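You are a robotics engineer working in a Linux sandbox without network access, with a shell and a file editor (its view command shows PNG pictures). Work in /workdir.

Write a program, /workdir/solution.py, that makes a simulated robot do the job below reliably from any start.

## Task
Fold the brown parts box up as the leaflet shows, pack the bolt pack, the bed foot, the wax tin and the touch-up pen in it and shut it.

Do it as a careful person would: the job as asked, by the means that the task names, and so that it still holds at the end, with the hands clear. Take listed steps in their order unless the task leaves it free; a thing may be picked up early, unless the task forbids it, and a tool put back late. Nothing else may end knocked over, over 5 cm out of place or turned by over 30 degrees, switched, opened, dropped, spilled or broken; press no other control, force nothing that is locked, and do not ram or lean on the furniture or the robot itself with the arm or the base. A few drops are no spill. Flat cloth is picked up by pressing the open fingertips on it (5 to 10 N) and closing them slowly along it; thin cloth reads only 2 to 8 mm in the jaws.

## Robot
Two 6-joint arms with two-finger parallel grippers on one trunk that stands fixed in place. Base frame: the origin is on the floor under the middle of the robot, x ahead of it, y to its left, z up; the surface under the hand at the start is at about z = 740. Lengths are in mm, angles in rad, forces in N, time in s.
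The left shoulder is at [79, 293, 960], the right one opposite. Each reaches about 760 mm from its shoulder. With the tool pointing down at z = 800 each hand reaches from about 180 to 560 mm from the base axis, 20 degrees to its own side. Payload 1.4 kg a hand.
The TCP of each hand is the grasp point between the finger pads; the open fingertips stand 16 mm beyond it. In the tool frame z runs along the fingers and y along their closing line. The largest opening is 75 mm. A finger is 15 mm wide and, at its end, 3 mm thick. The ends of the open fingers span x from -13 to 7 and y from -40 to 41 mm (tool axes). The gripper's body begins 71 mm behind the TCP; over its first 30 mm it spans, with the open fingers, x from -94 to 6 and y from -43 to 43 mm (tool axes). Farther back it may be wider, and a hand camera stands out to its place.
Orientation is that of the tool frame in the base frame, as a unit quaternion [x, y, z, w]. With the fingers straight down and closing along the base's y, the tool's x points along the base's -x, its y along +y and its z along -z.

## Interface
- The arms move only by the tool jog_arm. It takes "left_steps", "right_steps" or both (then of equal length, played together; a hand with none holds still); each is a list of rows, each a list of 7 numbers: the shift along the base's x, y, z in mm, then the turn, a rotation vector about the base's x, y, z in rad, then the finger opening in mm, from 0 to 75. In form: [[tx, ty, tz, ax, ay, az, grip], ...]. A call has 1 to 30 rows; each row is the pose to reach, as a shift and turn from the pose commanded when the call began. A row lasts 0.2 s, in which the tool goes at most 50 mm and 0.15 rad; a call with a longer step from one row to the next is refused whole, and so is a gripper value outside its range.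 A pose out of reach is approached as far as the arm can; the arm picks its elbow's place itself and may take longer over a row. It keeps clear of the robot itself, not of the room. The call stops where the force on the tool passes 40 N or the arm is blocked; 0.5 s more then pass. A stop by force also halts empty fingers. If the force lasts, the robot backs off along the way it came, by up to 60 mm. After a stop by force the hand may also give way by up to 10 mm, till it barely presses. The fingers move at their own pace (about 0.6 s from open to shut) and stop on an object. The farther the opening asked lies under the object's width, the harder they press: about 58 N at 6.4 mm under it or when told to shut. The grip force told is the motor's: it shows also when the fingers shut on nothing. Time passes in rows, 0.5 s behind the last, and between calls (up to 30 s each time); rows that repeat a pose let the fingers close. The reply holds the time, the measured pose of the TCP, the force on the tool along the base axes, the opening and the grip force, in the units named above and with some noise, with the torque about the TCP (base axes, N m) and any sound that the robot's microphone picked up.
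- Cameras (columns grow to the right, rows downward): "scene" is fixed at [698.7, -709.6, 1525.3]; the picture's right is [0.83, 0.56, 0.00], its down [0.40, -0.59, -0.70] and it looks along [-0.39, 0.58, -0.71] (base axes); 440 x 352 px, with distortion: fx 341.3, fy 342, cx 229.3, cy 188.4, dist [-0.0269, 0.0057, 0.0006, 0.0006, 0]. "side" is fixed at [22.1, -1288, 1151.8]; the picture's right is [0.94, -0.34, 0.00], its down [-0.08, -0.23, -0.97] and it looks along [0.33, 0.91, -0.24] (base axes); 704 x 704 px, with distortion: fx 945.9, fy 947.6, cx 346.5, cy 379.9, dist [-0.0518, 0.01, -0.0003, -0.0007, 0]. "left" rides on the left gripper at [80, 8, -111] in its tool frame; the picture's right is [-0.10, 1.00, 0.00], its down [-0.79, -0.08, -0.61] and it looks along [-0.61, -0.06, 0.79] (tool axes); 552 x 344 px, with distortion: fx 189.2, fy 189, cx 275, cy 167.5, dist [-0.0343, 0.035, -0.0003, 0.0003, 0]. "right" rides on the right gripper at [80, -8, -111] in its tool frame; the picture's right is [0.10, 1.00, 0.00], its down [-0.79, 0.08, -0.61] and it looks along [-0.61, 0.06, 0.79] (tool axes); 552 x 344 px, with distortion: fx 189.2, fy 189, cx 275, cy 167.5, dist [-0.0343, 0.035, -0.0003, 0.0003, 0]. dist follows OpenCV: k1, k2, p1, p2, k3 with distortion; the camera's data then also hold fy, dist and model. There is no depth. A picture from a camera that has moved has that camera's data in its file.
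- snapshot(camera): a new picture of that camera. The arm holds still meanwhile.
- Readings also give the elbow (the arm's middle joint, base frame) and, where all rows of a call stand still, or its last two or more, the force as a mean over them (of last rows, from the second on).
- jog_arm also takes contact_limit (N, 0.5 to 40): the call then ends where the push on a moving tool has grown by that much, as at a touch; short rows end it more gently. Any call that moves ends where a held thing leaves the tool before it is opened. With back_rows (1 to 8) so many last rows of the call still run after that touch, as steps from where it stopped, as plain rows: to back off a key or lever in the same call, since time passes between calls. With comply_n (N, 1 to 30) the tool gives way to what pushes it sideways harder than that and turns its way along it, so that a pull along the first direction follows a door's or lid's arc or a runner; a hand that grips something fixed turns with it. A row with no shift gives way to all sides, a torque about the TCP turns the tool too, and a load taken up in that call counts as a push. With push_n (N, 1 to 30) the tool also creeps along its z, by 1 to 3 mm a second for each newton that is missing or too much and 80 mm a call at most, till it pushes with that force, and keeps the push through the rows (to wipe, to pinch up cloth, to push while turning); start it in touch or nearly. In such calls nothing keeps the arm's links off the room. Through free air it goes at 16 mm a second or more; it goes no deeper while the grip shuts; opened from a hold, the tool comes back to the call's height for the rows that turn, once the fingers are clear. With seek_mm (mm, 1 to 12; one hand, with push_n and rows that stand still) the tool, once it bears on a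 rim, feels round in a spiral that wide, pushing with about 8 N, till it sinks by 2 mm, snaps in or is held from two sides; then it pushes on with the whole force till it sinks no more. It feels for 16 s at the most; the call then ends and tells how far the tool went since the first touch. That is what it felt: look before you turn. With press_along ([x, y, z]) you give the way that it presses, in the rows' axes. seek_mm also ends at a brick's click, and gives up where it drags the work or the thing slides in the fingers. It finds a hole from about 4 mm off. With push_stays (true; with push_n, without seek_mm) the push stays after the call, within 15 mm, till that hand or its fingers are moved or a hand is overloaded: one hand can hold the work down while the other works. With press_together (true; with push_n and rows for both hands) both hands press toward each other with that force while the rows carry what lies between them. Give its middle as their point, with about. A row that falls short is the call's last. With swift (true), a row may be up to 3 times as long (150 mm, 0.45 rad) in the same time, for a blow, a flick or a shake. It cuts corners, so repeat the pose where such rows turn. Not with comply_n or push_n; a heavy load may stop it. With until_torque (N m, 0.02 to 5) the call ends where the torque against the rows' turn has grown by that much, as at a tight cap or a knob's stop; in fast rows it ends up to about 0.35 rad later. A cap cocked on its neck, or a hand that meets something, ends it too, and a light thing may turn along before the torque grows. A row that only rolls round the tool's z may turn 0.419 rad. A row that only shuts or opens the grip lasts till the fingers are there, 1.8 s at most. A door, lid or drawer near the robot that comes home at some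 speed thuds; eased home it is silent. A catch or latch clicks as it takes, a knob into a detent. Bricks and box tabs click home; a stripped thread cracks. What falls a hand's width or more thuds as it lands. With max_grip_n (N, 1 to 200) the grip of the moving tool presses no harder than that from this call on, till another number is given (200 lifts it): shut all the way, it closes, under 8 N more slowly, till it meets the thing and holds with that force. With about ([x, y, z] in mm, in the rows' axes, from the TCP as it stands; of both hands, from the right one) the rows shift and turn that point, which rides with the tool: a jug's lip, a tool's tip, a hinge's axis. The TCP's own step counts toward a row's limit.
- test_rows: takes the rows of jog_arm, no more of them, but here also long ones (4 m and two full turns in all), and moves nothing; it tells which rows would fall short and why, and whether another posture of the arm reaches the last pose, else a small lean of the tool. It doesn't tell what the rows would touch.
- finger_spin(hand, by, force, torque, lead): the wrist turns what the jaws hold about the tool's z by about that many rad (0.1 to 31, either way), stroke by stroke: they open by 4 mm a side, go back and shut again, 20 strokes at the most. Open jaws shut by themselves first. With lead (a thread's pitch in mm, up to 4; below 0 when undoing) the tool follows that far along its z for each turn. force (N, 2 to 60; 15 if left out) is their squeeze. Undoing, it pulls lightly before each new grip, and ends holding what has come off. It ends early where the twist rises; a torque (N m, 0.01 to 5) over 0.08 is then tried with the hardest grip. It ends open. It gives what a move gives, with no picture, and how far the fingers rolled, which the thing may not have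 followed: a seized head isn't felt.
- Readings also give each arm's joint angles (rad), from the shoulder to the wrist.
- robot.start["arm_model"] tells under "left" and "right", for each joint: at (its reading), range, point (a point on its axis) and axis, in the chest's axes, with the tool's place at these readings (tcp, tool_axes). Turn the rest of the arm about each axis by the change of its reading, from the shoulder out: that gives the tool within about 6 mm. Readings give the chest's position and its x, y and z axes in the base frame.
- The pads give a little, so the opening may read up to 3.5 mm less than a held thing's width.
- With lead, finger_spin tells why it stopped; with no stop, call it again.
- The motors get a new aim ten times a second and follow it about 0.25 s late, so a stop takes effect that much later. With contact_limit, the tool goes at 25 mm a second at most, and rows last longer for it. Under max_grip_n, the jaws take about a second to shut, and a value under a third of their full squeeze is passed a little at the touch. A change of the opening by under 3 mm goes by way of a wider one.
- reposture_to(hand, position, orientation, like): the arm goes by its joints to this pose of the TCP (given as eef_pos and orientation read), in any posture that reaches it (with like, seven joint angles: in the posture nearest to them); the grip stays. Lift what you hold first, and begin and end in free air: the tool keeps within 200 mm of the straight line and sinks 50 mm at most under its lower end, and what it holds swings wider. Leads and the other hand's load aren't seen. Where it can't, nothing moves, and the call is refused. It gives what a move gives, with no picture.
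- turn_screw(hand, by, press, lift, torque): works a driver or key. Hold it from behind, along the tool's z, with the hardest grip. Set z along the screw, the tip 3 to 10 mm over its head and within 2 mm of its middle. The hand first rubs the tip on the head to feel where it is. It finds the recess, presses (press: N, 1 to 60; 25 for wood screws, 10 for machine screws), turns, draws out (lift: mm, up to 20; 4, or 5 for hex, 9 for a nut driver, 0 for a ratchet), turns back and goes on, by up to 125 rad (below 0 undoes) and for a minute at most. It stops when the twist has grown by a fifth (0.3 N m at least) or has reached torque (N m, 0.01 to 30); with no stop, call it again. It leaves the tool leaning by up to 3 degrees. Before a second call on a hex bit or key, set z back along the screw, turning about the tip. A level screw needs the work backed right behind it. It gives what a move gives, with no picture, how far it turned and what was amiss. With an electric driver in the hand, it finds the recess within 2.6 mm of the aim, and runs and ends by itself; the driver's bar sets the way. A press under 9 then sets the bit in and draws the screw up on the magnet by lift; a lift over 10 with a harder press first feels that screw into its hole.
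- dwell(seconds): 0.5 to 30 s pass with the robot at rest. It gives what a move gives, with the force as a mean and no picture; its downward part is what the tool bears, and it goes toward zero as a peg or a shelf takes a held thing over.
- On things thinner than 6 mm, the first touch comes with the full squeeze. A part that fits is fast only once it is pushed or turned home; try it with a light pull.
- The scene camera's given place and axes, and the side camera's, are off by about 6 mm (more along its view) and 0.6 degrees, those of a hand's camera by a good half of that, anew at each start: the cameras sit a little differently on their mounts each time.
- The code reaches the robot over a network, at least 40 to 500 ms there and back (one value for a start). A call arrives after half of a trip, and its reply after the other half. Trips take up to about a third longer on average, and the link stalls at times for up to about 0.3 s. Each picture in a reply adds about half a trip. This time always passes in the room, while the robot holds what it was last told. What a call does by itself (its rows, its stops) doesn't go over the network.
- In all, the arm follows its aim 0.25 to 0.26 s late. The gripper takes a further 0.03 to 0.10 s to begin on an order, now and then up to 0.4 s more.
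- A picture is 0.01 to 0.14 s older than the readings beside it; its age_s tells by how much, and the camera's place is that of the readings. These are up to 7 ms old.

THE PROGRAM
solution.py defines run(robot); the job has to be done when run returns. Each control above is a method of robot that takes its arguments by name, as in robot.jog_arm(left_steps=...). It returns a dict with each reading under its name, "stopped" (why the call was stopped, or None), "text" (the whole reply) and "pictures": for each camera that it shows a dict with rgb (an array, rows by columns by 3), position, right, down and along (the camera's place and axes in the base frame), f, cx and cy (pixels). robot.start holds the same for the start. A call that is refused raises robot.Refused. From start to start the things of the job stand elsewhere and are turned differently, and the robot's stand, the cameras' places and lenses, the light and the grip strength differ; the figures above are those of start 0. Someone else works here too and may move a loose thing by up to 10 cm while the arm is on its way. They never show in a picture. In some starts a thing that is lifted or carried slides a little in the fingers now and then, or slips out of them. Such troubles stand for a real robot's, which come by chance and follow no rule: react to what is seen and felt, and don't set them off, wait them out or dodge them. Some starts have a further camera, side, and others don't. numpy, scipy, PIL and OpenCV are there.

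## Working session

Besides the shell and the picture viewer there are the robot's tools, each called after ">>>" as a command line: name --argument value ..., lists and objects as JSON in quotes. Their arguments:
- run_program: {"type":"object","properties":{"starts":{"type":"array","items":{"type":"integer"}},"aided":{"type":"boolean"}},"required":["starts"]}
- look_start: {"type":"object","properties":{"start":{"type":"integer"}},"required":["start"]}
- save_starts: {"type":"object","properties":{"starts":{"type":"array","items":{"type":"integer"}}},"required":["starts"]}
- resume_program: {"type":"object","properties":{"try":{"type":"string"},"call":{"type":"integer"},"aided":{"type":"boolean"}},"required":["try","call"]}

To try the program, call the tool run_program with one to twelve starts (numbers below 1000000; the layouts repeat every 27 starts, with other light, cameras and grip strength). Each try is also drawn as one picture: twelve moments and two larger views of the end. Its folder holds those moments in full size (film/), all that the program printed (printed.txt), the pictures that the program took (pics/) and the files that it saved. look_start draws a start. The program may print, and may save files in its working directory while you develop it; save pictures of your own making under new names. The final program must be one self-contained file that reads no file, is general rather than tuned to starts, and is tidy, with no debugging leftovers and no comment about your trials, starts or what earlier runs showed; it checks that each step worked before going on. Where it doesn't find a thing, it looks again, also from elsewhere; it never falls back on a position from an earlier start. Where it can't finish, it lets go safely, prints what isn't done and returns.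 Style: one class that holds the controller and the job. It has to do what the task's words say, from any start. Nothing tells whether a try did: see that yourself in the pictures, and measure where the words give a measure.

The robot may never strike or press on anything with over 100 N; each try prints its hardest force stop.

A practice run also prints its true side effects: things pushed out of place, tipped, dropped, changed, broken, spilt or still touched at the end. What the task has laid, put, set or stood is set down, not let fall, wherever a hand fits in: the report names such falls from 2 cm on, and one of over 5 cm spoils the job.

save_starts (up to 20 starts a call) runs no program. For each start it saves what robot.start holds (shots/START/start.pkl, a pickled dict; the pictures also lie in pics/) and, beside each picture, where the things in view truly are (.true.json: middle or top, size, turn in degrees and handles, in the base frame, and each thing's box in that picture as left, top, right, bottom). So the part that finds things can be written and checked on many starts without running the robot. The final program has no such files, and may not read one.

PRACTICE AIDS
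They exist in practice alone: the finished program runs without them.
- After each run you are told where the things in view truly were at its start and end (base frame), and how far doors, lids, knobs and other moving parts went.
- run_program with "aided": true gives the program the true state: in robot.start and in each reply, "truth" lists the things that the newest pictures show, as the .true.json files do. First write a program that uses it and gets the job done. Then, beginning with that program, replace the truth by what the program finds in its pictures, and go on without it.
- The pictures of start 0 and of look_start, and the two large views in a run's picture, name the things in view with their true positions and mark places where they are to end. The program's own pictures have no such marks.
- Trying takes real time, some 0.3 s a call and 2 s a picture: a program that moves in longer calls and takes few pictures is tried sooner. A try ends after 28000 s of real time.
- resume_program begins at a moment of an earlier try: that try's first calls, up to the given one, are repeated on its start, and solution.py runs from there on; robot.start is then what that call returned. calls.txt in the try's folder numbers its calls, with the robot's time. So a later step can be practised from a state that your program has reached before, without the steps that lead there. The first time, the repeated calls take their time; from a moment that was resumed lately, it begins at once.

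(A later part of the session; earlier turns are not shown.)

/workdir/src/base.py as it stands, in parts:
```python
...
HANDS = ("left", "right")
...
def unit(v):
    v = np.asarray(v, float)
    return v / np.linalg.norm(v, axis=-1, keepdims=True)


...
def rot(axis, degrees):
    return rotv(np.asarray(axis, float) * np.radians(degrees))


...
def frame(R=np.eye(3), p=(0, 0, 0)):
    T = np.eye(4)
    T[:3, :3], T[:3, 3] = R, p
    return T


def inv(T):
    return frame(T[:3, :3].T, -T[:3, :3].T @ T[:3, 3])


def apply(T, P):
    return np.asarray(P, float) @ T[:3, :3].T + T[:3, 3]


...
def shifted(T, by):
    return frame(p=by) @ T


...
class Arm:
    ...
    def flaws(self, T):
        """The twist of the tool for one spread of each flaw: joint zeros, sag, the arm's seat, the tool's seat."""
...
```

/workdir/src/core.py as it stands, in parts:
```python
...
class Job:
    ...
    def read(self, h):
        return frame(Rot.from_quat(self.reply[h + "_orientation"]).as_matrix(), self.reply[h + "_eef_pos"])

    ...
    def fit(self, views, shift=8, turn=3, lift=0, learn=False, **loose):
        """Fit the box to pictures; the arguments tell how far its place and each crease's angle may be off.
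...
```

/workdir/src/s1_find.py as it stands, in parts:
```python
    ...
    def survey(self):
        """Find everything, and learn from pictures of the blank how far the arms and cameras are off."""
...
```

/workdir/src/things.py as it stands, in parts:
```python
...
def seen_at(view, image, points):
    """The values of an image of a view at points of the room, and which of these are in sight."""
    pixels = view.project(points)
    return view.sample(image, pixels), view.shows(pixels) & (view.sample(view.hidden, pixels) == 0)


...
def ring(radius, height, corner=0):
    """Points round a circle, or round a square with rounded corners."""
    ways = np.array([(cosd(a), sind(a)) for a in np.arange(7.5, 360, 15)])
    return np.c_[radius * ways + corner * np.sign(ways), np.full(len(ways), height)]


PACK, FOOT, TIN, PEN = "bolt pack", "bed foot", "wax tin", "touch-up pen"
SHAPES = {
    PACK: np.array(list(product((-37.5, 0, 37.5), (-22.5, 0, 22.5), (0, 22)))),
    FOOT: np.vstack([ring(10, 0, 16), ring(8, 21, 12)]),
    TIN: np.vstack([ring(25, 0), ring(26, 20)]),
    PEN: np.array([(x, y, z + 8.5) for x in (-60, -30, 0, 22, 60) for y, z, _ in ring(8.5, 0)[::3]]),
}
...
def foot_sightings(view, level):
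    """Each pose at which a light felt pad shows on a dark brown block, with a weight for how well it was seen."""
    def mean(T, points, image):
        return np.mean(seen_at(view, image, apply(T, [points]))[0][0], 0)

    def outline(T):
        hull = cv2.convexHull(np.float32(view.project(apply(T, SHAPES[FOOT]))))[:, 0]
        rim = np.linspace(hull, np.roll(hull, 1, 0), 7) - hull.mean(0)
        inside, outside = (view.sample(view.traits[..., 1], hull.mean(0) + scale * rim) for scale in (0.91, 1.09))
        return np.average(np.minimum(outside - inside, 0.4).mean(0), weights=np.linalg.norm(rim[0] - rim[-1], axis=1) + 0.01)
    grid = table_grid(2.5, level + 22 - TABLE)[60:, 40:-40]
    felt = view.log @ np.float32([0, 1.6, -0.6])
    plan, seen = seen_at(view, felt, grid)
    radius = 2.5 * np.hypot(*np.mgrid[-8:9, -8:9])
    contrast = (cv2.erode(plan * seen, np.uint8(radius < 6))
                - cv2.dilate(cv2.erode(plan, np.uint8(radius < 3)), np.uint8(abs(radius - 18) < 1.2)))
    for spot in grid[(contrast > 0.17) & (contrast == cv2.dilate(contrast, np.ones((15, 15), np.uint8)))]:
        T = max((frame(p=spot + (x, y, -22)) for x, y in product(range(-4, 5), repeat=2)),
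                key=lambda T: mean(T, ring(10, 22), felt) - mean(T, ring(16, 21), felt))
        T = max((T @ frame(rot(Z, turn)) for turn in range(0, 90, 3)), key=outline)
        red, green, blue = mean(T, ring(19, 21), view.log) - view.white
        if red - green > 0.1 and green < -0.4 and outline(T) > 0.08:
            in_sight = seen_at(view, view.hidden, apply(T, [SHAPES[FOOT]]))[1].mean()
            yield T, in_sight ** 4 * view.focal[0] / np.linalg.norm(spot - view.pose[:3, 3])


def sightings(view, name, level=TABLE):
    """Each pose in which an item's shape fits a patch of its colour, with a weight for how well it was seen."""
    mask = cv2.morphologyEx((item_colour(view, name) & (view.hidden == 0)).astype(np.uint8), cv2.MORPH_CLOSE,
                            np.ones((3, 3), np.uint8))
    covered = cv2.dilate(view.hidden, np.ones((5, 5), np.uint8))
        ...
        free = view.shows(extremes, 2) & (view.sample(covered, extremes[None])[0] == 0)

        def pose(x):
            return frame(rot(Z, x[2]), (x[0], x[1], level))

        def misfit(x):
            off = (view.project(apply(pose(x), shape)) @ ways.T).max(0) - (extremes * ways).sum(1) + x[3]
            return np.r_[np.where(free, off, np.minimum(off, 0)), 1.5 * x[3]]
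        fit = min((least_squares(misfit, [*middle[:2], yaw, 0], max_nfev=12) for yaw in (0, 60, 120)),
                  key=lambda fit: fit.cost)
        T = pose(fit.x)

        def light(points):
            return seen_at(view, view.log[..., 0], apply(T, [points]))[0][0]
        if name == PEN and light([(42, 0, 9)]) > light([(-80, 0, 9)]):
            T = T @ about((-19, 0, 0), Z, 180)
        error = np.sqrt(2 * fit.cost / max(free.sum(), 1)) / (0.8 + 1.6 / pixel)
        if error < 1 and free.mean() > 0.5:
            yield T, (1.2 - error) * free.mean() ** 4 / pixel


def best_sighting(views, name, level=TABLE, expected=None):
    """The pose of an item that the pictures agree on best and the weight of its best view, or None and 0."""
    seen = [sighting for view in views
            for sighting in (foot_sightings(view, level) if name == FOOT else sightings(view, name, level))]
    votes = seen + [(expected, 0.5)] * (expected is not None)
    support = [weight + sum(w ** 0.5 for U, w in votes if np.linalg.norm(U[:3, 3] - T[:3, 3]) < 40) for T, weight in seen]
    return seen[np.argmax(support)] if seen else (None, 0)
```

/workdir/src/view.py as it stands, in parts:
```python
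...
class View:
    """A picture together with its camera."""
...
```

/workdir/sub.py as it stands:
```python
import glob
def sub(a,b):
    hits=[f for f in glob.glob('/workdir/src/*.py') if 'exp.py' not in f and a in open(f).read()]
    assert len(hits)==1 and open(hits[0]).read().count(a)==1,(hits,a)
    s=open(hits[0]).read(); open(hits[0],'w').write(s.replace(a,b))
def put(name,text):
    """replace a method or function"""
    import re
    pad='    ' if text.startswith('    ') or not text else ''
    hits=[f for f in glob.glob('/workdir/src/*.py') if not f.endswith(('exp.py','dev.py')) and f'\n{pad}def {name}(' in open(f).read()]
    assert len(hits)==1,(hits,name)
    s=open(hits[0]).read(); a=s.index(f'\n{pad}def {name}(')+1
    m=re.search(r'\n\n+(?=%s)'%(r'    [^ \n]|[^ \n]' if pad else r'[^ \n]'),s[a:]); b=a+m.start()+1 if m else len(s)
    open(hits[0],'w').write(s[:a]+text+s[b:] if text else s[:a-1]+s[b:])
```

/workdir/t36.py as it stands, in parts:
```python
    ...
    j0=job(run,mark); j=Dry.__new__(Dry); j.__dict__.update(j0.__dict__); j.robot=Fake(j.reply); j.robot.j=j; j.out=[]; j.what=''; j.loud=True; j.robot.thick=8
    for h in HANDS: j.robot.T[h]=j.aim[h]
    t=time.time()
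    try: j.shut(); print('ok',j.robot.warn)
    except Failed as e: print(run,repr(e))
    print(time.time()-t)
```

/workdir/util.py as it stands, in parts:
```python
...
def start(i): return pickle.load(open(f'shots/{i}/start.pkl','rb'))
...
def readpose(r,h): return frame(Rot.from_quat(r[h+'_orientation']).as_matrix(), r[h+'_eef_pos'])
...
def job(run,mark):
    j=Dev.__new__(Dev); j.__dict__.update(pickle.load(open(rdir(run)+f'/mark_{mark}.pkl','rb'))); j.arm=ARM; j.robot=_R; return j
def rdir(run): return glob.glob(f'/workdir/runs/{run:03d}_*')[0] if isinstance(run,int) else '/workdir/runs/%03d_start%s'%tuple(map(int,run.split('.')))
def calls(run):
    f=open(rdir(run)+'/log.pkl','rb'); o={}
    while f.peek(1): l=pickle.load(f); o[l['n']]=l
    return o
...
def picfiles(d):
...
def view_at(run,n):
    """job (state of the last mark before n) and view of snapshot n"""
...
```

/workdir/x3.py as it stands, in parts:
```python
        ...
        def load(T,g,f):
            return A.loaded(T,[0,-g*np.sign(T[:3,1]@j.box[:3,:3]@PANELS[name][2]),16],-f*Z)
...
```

```bash
cd /workdir && grep -n "def view_at" -A12 util.py && cat > t38.py <<'E'
from util import *
import re
E=[]
for run in ['80.7','80.8','80.10','80.23','80.1','80.11','82.8','82.35','82.10','82.37','82.23','82.77','81.10','78.123','78.109']:
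    C=calls(run); C=C if isinstance(C,dict) else {c['n']:c for c in C}; o=[]
    for n,c in C.items():
        if c['name']!='snapshot' or c['kw']['camera'] not in HANDS or n<33 or C[n-1]['name']=='snapshot' or (n+1 in C and C[n+1]['name']=='snapshot'): continue
        h=c['kw']['camera']; r=C[n-1]['r']
        if r[h+'_opening']<45: continue
        for t in c['r'].get('truth') or []:
            if t['name'] in SHAPES and 55<np.linalg.norm(np.array(t['centre'])-r[h+'_eef_pos'])<135:
                E.append((run,n,t))
pickle.dump(E,open('v/close.pkl','wb')); print(len(E))
E
python3 t38.py; ls runs/082_start77/*.pkl
```

```text
88:def view_at(run,n):
89-    """job (state of the last mark before n) and view of snapshot n"""
90-    d='runs/%03d_start%d'%tuple(map(int,run.split('.'))); C=calls(run); m=max(k for k in (int(f.split('_')[-1][:-4]) for f in glob.glob(d+'/mark_*')) if k<n)
91-    j=job(run,m); j.trim={}; j.reply=[C[k]['r'] for k in range(n-40,n) if k in C and C[k]['name']!='snapshot'][-1]; p=picfiles(d)[n]; cam=C[n]['kw']['camera']
92-    pic=json.load(open(p[:-4]+'.json')); pic['rgb']=cv2.imread(p)[...,::-1]
93-    class R:
94-        truth={}; pr=print
95-        def snapshot(camera): return dict(pictures={cam:pic})
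96-    R.n=n; j.robot=R
97-    return j,j.look(cam)[0]
38
runs/082_start77/log.pkl
```

```bash
cd /workdir && sed -n 30,87p util.py | grep -n "def " ; cat >> util.py <<'E'
def resurvey(run):
    """redo the survey of a run without marks; writes mark_30"""
    d=rdir(run); C=calls(run); F=picfiles(d); s=int(run.split('.')[1])
    def pic(p): x=json.load(open(p[:-4]+'.json')); x['rgb']=cv2.imread(p)[...,::-1]; return x
    class R:
        n=0; Refused=ValueError; start=dict(start(0),pictures={c:pic(F[n]) for n,c in [(n,C[n]['kw']['camera']) for n in (1,2,3,4) if C[n]['name']=='snapshot']})
        def snapshot(camera):
            R.n=min(n for n in C if n>R.n and C[n]['name']=='snapshot'); assert C[R.n]['kw']['camera']==camera
            return dict(pictures={camera:pic(F[R.n])})
    class J(Job):
        def look(j,*cams):
            n=min(n for n in C if n>R.n and C[n]['name']=='snapshot'); j.reply=([R.start]+[C[k]['r'] for k in range(1,n) if C[k]['name']!='snapshot'])[-1]; return super().look(*cams)
        def travel(j,*a): pass
        rest=travel
    j=J(R); j.survey(); j.model=R.start['arm_model']
    pickle.dump({k:v for k,v in j.__dict__.items() if k not in('robot','arm')},open(d+'/mark_30.pkl','wb'))
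E
cat > t39.py <<'E'
from util import *
import os
last=None; A=[]
for run,n,t in pickle.load(open('v/close.pkl','rb')):
    if not glob.glob(rdir(run)+'/mark_*'): resurvey(run)
    j,v=view_at(run,n); T,w=best_sighting([v],t['name'])
    if run!=last: print('\n'+run,end=' '); last=run
    if T is None: print('none',end=' '); continue
    d=unit((T[:3,3]-v.pose[:3,3])*(1,1,0)); e=T[:3,3]-t['centre']; A.append(e@d)
    print(f"{t['name'][-4:]}:{e@d:.0f},{e@np.cross(Z,d):.0f}"+(f",{(np.degrees(np.arctan2(T[1,0],T[0,0]))-t['yaw']+45)%90-45:.0f}" if t['name']!=TIN else ''),end=' ')
print(np.mean(A),np.std(A))
E
python3 t39.py
```

```text
10:def readpose(r,h): return frame(Rot.from_quat(r[h+'_orientation']).as_matrix(), r[h+'_eef_pos'])
11:def sheet(ims,cols,name='v/a.png',scale=1):
18:def top(c,x=(0,900),y=(-650,650),s=4,z=740):
27:def job(run,mark):
29:def rdir(run): return glob.glob(f'/workdir/runs/{run:03d}_*')[0] if isinstance(run,int) else '/workdir/runs/%03d_start%s'%tuple(map(int,run.split('.')))
30:def calls(run):
34:def obs(f):
39:def trace(j,run,h,ns):
49:def picfiles(d):

80.7 none 
80.8 none none none none none  tin:11,7  tin:13,5 
80.10 none 
80.23 none 
80.1 none 
80.11 none 
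82.8 none none none none none  tin:6,9 
82.35 none pack:26,-25,3 none 
82.10 none none none 
82.37 foot:-119,-109,19 
82.23 none none 
82.77  tin:-60,-18  tin:-60,-28  tin:-54,-26 
78.123  tin:4,6 pack:11,-4,-1 foot:4,4,-4 none 
78.109 pack:-4,-2,0 pack:2,-1,0 foot:4,-2,-3 foot:1,1,-6 -14.231491961961943 38.60789161365795
```

```bash
cd /workdir && sed -n 49,60p util.py; ls runs/082_start77/pics | head -12; head -8 runs/082_start77/calls.txt | cut -c1-100; python3 -c "
from util import *
j=job('82.77',30); print(j.box[:3,3],j.items.keys(),j.white,j.flaws.round(1))"
```

```text
    uv=proj(c,np.stack([Xg,Yg,0*Xg+z],-1)).astype(np.float32)
    return cv2.remap(c['rgb'],uv[...,0],uv[...,1],cv2.INTER_LINEAR)
exec(''.join(open(f).read() for f in ['/workdir/src/view.py','/workdir/src/box.py','/workdir/src/things.py','/workdir/src/core.py']+sorted(glob.glob('/workdir/src/s?_*.py'))+['/workdir/src/dev.py']))
ARM={h:Arm(start(7)['arm_model'][h],np.array([0,0,960.])) for h in HANDS}
np.set_printoptions(suppress=True,precision=2,linewidth=200,legacy='1.25')
class _R:
    pr=staticmethod(print)
def job(run,mark):
    j=Dev.__new__(Dev); j.__dict__.update(pickle.load(open(rdir(run)+f'/mark_{mark}.pkl','rb'))); j.arm=ARM; j.robot=_R; return j
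def rdir(run): return glob.glob(f'/workdir/runs/{run:03d}_*')[0] if isinstance(run,int) else '/workdir/runs/%03d_start%s'%tuple(map(int,run.split('.')))
def calls(run):
    f=open(rdir(run)+'/log.pkl','rb'); o={}
000_left.json
000_left.png
000_right.json
000_right.png
000_scene.json
000_scene.png
000_side.json
000_side.png
001_scene.json
001_scene.png
002_side.json
002_side.png
1 0.2 s snapshot
2 0.6 s snapshot
3 0.9 s snapshot
4 1.3 s snapshot
5 6.2 s jog_arm
6 10.6 s jog_arm
7 13.2 s jog_arm
8 13.4 s snapshot
[508.9  -51.27 740.03] dict_keys(['bolt pack', 'bed foot', 'wax tin', 'touch-up pen']) {'left': array([5.1 , 5.08, 4.87], dtype=float32), 'scene': array([5.  , 4.98, 4.93], dtype=float32), 'side': array([4.92, 4.92, 4.88], dtype=float32), 'right': array([4.99, 4.98, 4.92], dtype=float32)} [-1.3  1.6 -1.8  1.3 -0.5 -0.1  2.1  2.6 -0.5  0.8 -2.1 -2.3 -2.3  1.2  1.9 -2.3 -2.7 -0.2  0.2 -0.6  1.1 -0.8  0.  -1.  -0.2  0.5 -0.2 -0.3  1.3 -0.1  0.   0.8 -0.1  0.2 -0.7 -0.2 -0.9 -1.  -0.4
 -0.1 -0.8 -0.9 -0.2 -0.2 -0.6 -0.3  0.2 -1. ]
```

```bash
cd /workdir && grep -n "def picfiles" -A8 util.py; ls runs/082_start77/pics/*.png | xargs -n1 basename | tr '\n' ' '; grep -c snapshot runs/082_start77/calls.txt; cat src/view.py | sed -n 60,117p; cat runs/082_start77/pics/000_left.json | head -c 600
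```

```text
78:def picfiles(d):
79-    ns=[]; f=open(d+'/log.pkl','rb')
80-    try:
81-        while 1:
82-            c=pickle.load(f)
83-            if c['name']=='snapshot': ns.append(c['n'])
84-    except EOFError: pass
85-    P=sorted((int(p.split('/')[-1].split('_')[0]),p) for p in glob.glob(d+'/pics/*.png')); P=[p for n,p in P if n]
86-    assert len(P)==len(ns),(len(P),len(ns))
000_left.png 000_right.png 000_scene.png 000_side.png 001_scene.png 002_side.png 003_left.png 004_right.png 010_left.png 012_left.png 015_left.png 017_left.png 022_right.png 025_right.png 028_right.png 030_right.png 034_scene.png 035_side.png 036_left.png 037_right.png 038_scene.png 039_side.png 040_left.png 041_right.png 044_left.png 052_left.png 055_scene.png 056_side.png 057_left.png 058_right.png 060_left.png 071_left.png 074_scene.png 075_side.png 076_left.png 077_right.png 079_left.png 086_left.png 097_scene.png 098_side.png 099_left.png 100_right.png 38
        return cv2.remap(image, pixels[..., 0], pixels[..., 1], cv2.INTER_LINEAR, borderMode=cv2.BORDER_REPLICATE)

    def hide_balls(self, balls):
        depth = apply(inv(self.pose), balls[:, :3])[:, 2]
        balls, depth = balls[depth > 40], depth[depth > 40]
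        for pixel, radius in zip(self.project(balls[:, :3]), self.focal[0] * (balls[:, 3] + 8) / depth + 3):
            if abs(pixel).max() < 2000:
                cv2.circle(self.hidden, tuple(int(c) for c in pixel), int(radius), 255, -1)

    def hide_fingers(self, mount, opening):
        mask = np.zeros_like(self.hidden)
        body = [(7, y, z) for y in (-58, 58) for z in (-62, -100)] + [(-60, y, -110) for y in (-60, 60)]
        cv2.fillConvexPoly(mask, cv2.convexHull(self.project(np.array(body), mount).astype(np.int32)), 255)
        for side in (1, -1):
            root = (np.array([(-40, 0, -70), (6, 26, -72), (6, 28, -57)]) + (0, opening / 2, 0)) * (1, side, 1)
            outline = self.project(np.vstack([finger_outline(side, opening), root]), mount)
            cv2.fillPoly(mask, [outline.round().astype(np.int32)], 255)
        self.hidden |= cv2.dilate(mask, np.ones((9, 9), np.uint8))

    def across(self, points, ways, inner, reach, pose=None):
        """Lines of pixels across edges, from the side of the inner points outwards: pixels, normals, offsets."""
        pixels = self.project(points, pose)
        normals = unit(self.project(points + ways, pose) - pixels + 1e-9)[:, ::-1] * (1, -1)
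        normals *= np.where(((self.project(inner, pose) - pixels) * normals).sum(1) > 0, -1, 1)[:, None]
        offsets = np.arange(-reach, reach + 0.01, 0.25)
        return pixels[:, None] + offsets[:, None] * normals[:, None], normals, offsets


def finger_outline(side, opening):
    """The edge of a finger as its own hand's camera sees it, in the tool's frame."""
    corners = [(6, 24.7, -52), (6, 9.6, -16), (6, 6.7, -6), (6, 3, 15.6), (6, 0, 15.6), (-3, 0, 15.6),
               (-10.3, 0, 8), (-18.3, 0, -2), (-37.4, 0, -32)]
    return (np.array(corners) + (0, opening / 2, 0)) * (1, side, 1)


def camera_mount(view, nominal, opening):
    """The hand camera's true pose in the tool's frame, from where the fingers show in its picture."""
    parts = [along_line(finger_outline(side, opening), 1.5) for side in (1, -1)]
    points, ways = (np.vstack(both) for both in zip(*parts))
    side = np.sign(points[:, 1:2])
    inner = points + np.where(points[:, :1] > 5.9, -side * Y - 0.3 * Z, side * Y)
    step = np.zeros(6)
    for reach in (12, 7, 4, 3, 3):
        lines, normals, _ = view.across(points, ways, inner, reach, nudged(nominal, step))
        profile = view.sample(view.rgb, lines).mean(2)
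        rise = profile[:, 8:] - profile[:, :-8]
        found, ok = lines[np.arange(len(lines)), rise.argmax(1) + 4], rise.max(1) > 14

        def misfit(step):
            off = ((view.project(points, nudged(nominal, step)) - found) * normals).sum(1)[ok]
            return np.r_[soften(off, max(0.5, reach / 6)), step / [0.2, 0.2, 0.2, 2, 2, 3.6]]
        step = least_squares(misfit, step).x
    return nudged(nominal, step)


def soften(misfit, scale):
    """Residuals whose squares grow ever more slowly beyond a scale."""
    return np.sign(misfit) * scale * np.sqrt(np.log1p((misfit / scale) ** 2))
{"position": [224.7, 142.3, 1118.2], "right": [0.1016, 0.9949, 0.0003], "down": [0.7856, -0.0804, 0.6136], "along": [0.6104, -0.062, -0.7897], "f": 189.2, "cx": 275.0, "cy": 167.5, "fy": 189.0, "dist": [-0.0343, 0.035, -0.0003, 0.0003, 0], "model": "radial", "age_s": 0.035}
```

```bash
cd /workdir && python3 - <<'E'
s=open('util.py').read()
s=s.replace("    class J(Job):\n        def look(j","""    for h in HANDS:
        n=max(n for n in F if C[n]['kw']['camera']==h); r=[C[k]['r'] for k in range(1,n) if C[k]['name']!='snapshot'][-1]; R.start['pictures'][h]=pic(d+f'/pics/000_{h}.png')
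        T=View(R.start['pictures'][h]).pose@inv(View(pic(F[n])).pose)@readpose(r,h); R.start[h+'_eef_pos']=T[:3,3]; R.start[h+'_orientation']=Rot.from_matrix(T[:3,:3]).as_quat()
    class J(Job):
        def look(j""")
open('util.py','w').write(s)
E
rm runs/08[012]*/mark_30.pkl; python3 t39.py; cp src/things.py v/things_82.py; python3 - <<'E'
import sys; sys.path.insert(0,'/workdir')
from sub import *
sub("return frame(rot(Z, x[2]), (x[0], x[1], level))","return frame(rot(Z, x[2]), (x[0], x[1], level + x[4]))")
sub("np.minimum(off, 0)), 1.5 * x[3]]","np.minimum(off, 0)), 3 * (x[3] - 0.5), x[4] / 3]")
sub("[*middle[:2], yaw, 0]","[*middle[:2], yaw, 0, 0]")
sub("            yield T, (1.2 - error)","            yield shifted(T, -fit.x[4] * Z), (1.2 - error)")
sub('''        T = max((T @ frame(rot(Z, turn)) for turn in range(0, 90, 3)), key=outline)
        red, green, blue = mean(T, ring(19, 21), view.log) - view.white
        if red - green > 0.1 and green < -0.4 and outline(T) > 0.08:
            in_sight = seen_at(view, view.hidden, apply(T, [SHAPES[FOOT]]))[1].mean()
            yield T, in_sight ** 4 * view.focal[0] / np.linalg.norm(spot - view.pose[:3, 3])
''','''        red, green, blue = mean(T, ring(19, 21), view.log) - view.white
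        if red - green < 0.1 or green > -0.4:
            continue
        ray = spot - view.pose[:3, 3]
        scales = np.linspace(-0.08, 0.08, 11) if np.linalg.norm(ray) < 280 else [0]
        T = max((shifted(T, scale * ray) @ frame(rot(Z, turn)) for turn in range(0, 90, 3) for scale in scales), key=outline)
        if outline(T) > 0.08:
            in_sight = seen_at(view, view.hidden, apply(T, [SHAPES[FOOT]]))[1].mean()
            yield shifted(T, (level - T[2, 3]) * Z), in_sight ** 4 * view.focal[0] / np.linalg.norm(ray)
''')
E
python3 t39.py
```

```text
80.7 pack:18,-3,-0 
80.8 pack:-1,-7,-1 pack:-4,-3,-1 pack:-1,-5,-1 pack:-3,3,1 pack:-4,-3,-0  tin:-1,6  tin:-1,2 
80.10 foot:4,-2,-2 
80.23  tin:4,5 
80.1 foot:5,4,0 
80.11 pack:9,-1,-0 
82.8 pack:-0,-8,-0 pack:-2,-4,1 pack:-1,-5,0 pack:-2,-7,-1 pack:-1,-4,-1  tin:-5,4 
82.35 pack:-2,-12,1 pack:-8,-8,4  tin:0,4 
82.10 foot:5,-4,-2 foot:4,-1,-4 foot:4,-1,6 
82.37 foot:9,-6,7 
82.23  tin:0,7  tin:-1,4 
82.77  tin:18,4  tin:16,0  tin:11,2 
78.123  tin:4,6 pack:11,-4,-1 foot:4,4,-4 none 
78.109 pack:-4,-2,0 pack:2,-1,0 foot:4,-2,-3 foot:1,1,-6 2.493576763343269 6.224146868105136

80.7 pack:22,-3,-0 
80.8 pack:8,-7,-1 pack:4,-3,-1 pack:5,-5,-1 pack:2,3,1 pack:5,-3,-1  tin:4,6  tin:2,2 
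80.10 foot:1,-2,-2 
80.23  tin:11,5 
80.1 foot:2,4,0 
80.11 pack:14,-1,-0 
82.8 pack:6,-8,-1 pack:4,-3,1 pack:5,-4,0 pack:5,-7,-1 pack:8,-4,-1  tin:2,4 
82.35 pack:10,-12,1 pack:1,-7,3  tin:5,4 
82.10 foot:-0,-3,-5 foot:-6,-1,-4 foot:-8,-1,0 
82.37 foot:-4,-6,-5 
82.23  tin:8,7  tin:5,4 
82.77  tin:15,4  tin:12,0  tin:10,2 
78.123  tin:6,6 pack:15,-4,-1 foot:-0,4,-1 none 
78.109 pack:-0,-2,0 pack:7,-1,0 foot:4,-2,-3 foot:-3,1,0 5.064490920964433 5.859146155912543
```

```bash
cd /workdir && python3 - <<'E'
import sys; sys.path.insert(0,'/workdir')
from sub import *
sub("return frame(rot(Z, x[2]), (x[0], x[1], level + x[4]))","return frame(rot(Z, x[2]), (x[0], x[1], level))")
sub("np.minimum(off, 0)), 3 * (x[3] - 0.5), x[4] / 3]","np.minimum(off, 0)), 1.5 * x[3]]")
sub("[*middle[:2], yaw, 0, 0]","[*middle[:2], yaw, 0]")
sub("            yield shifted(T, -fit.x[4] * Z), (1.2 - error)","            yield T, (1.2 - error)")
E
cat > t40.py <<'E'
from util import *
import util
G=dict(vars(util)); exec(open('v/things_82.py').read(),G)
for run,n,t in pickle.load(open('v/close.pkl','rb')):
    if t['name']!=FOOT: continue
    j,v=view_at(run,n); P=v.pose; print(run,n,end=' ')
    for f in (G['best_sighting'],best_sighting):
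        t0=time.time()
        for dz in (-6,-3,0,3,6):
            v.pose=shifted(P,dz*Z); T,w=f([v],FOOT)
            if T is None: print('none',end=' '); continue
            d=unit((T[:3,3]-v.pose[:3,3])*(1,1,0)); e=T[:3,3]-t['centre']
            print(f"{e@d:.0f}/{(np.degrees(np.arctan2(T[1,0],T[0,0]))-t['yaw']+45)%90-45:.0f}",end=' ')
        print('(%.1f) |'%(time.time()-t0),end=' ')
    print()
E
python3 t40.py
```

```text
80.10 40 -8/4 -2/-2 4/-2 10/-17 17/-41 (0.3) | 1/-5 -2/-2 1/-2 -6/7 -0/1 (0.8) | 
80.1 40 -7/3 -1/6 5/0 10/-6 16/-21 (0.3) | 1/-3 -1/6 2/0 1/-3 0/-3 (0.7) | 
82.10 36 -7/1 -2/-8 5/-2 11/25 17/-32 (0.2) | -0/-8 1/-8 -0/-5 -2/-5 4/-5 (0.6) | 
82.10 50 -6/-4 -1/-1 4/-4 10/2 15/-34 (0.3) | -6/-4 -6/-4 -6/-4 -3/-1 2/8 (0.7) | 
82.10 62 -7/3 -2/-6 4/6 10/24 16/-42 (0.3) | -7/3 -10/3 -8/0 -5/3 1/12 (1.0) | 
82.37 36 -5/-5 3/-2 9/7 16/-26 22/-32 (0.3) | -5/-5 -3/-5 -4/-5 -1/-2 5/7 (0.7) | 
78.123 872 1/-4 3/-4 4/-4 5/-4 8/2 (0.3) | -2/-1 -0/-1 -0/-1 -1/-1 4/-4 (0.7) | 
78.109 740 -2/3 1/-6 4/-3 4/3 7/0 (0.3) | 2/-6 3/-6 4/-3 0/3 1/6 (0.7) | 
78.109 754 -3/0 -1/0 1/-6 2/-6 5/-6 (0.3) | -3/0 -1/0 -3/0 -2/0 -2/3 (0.7) | 
```

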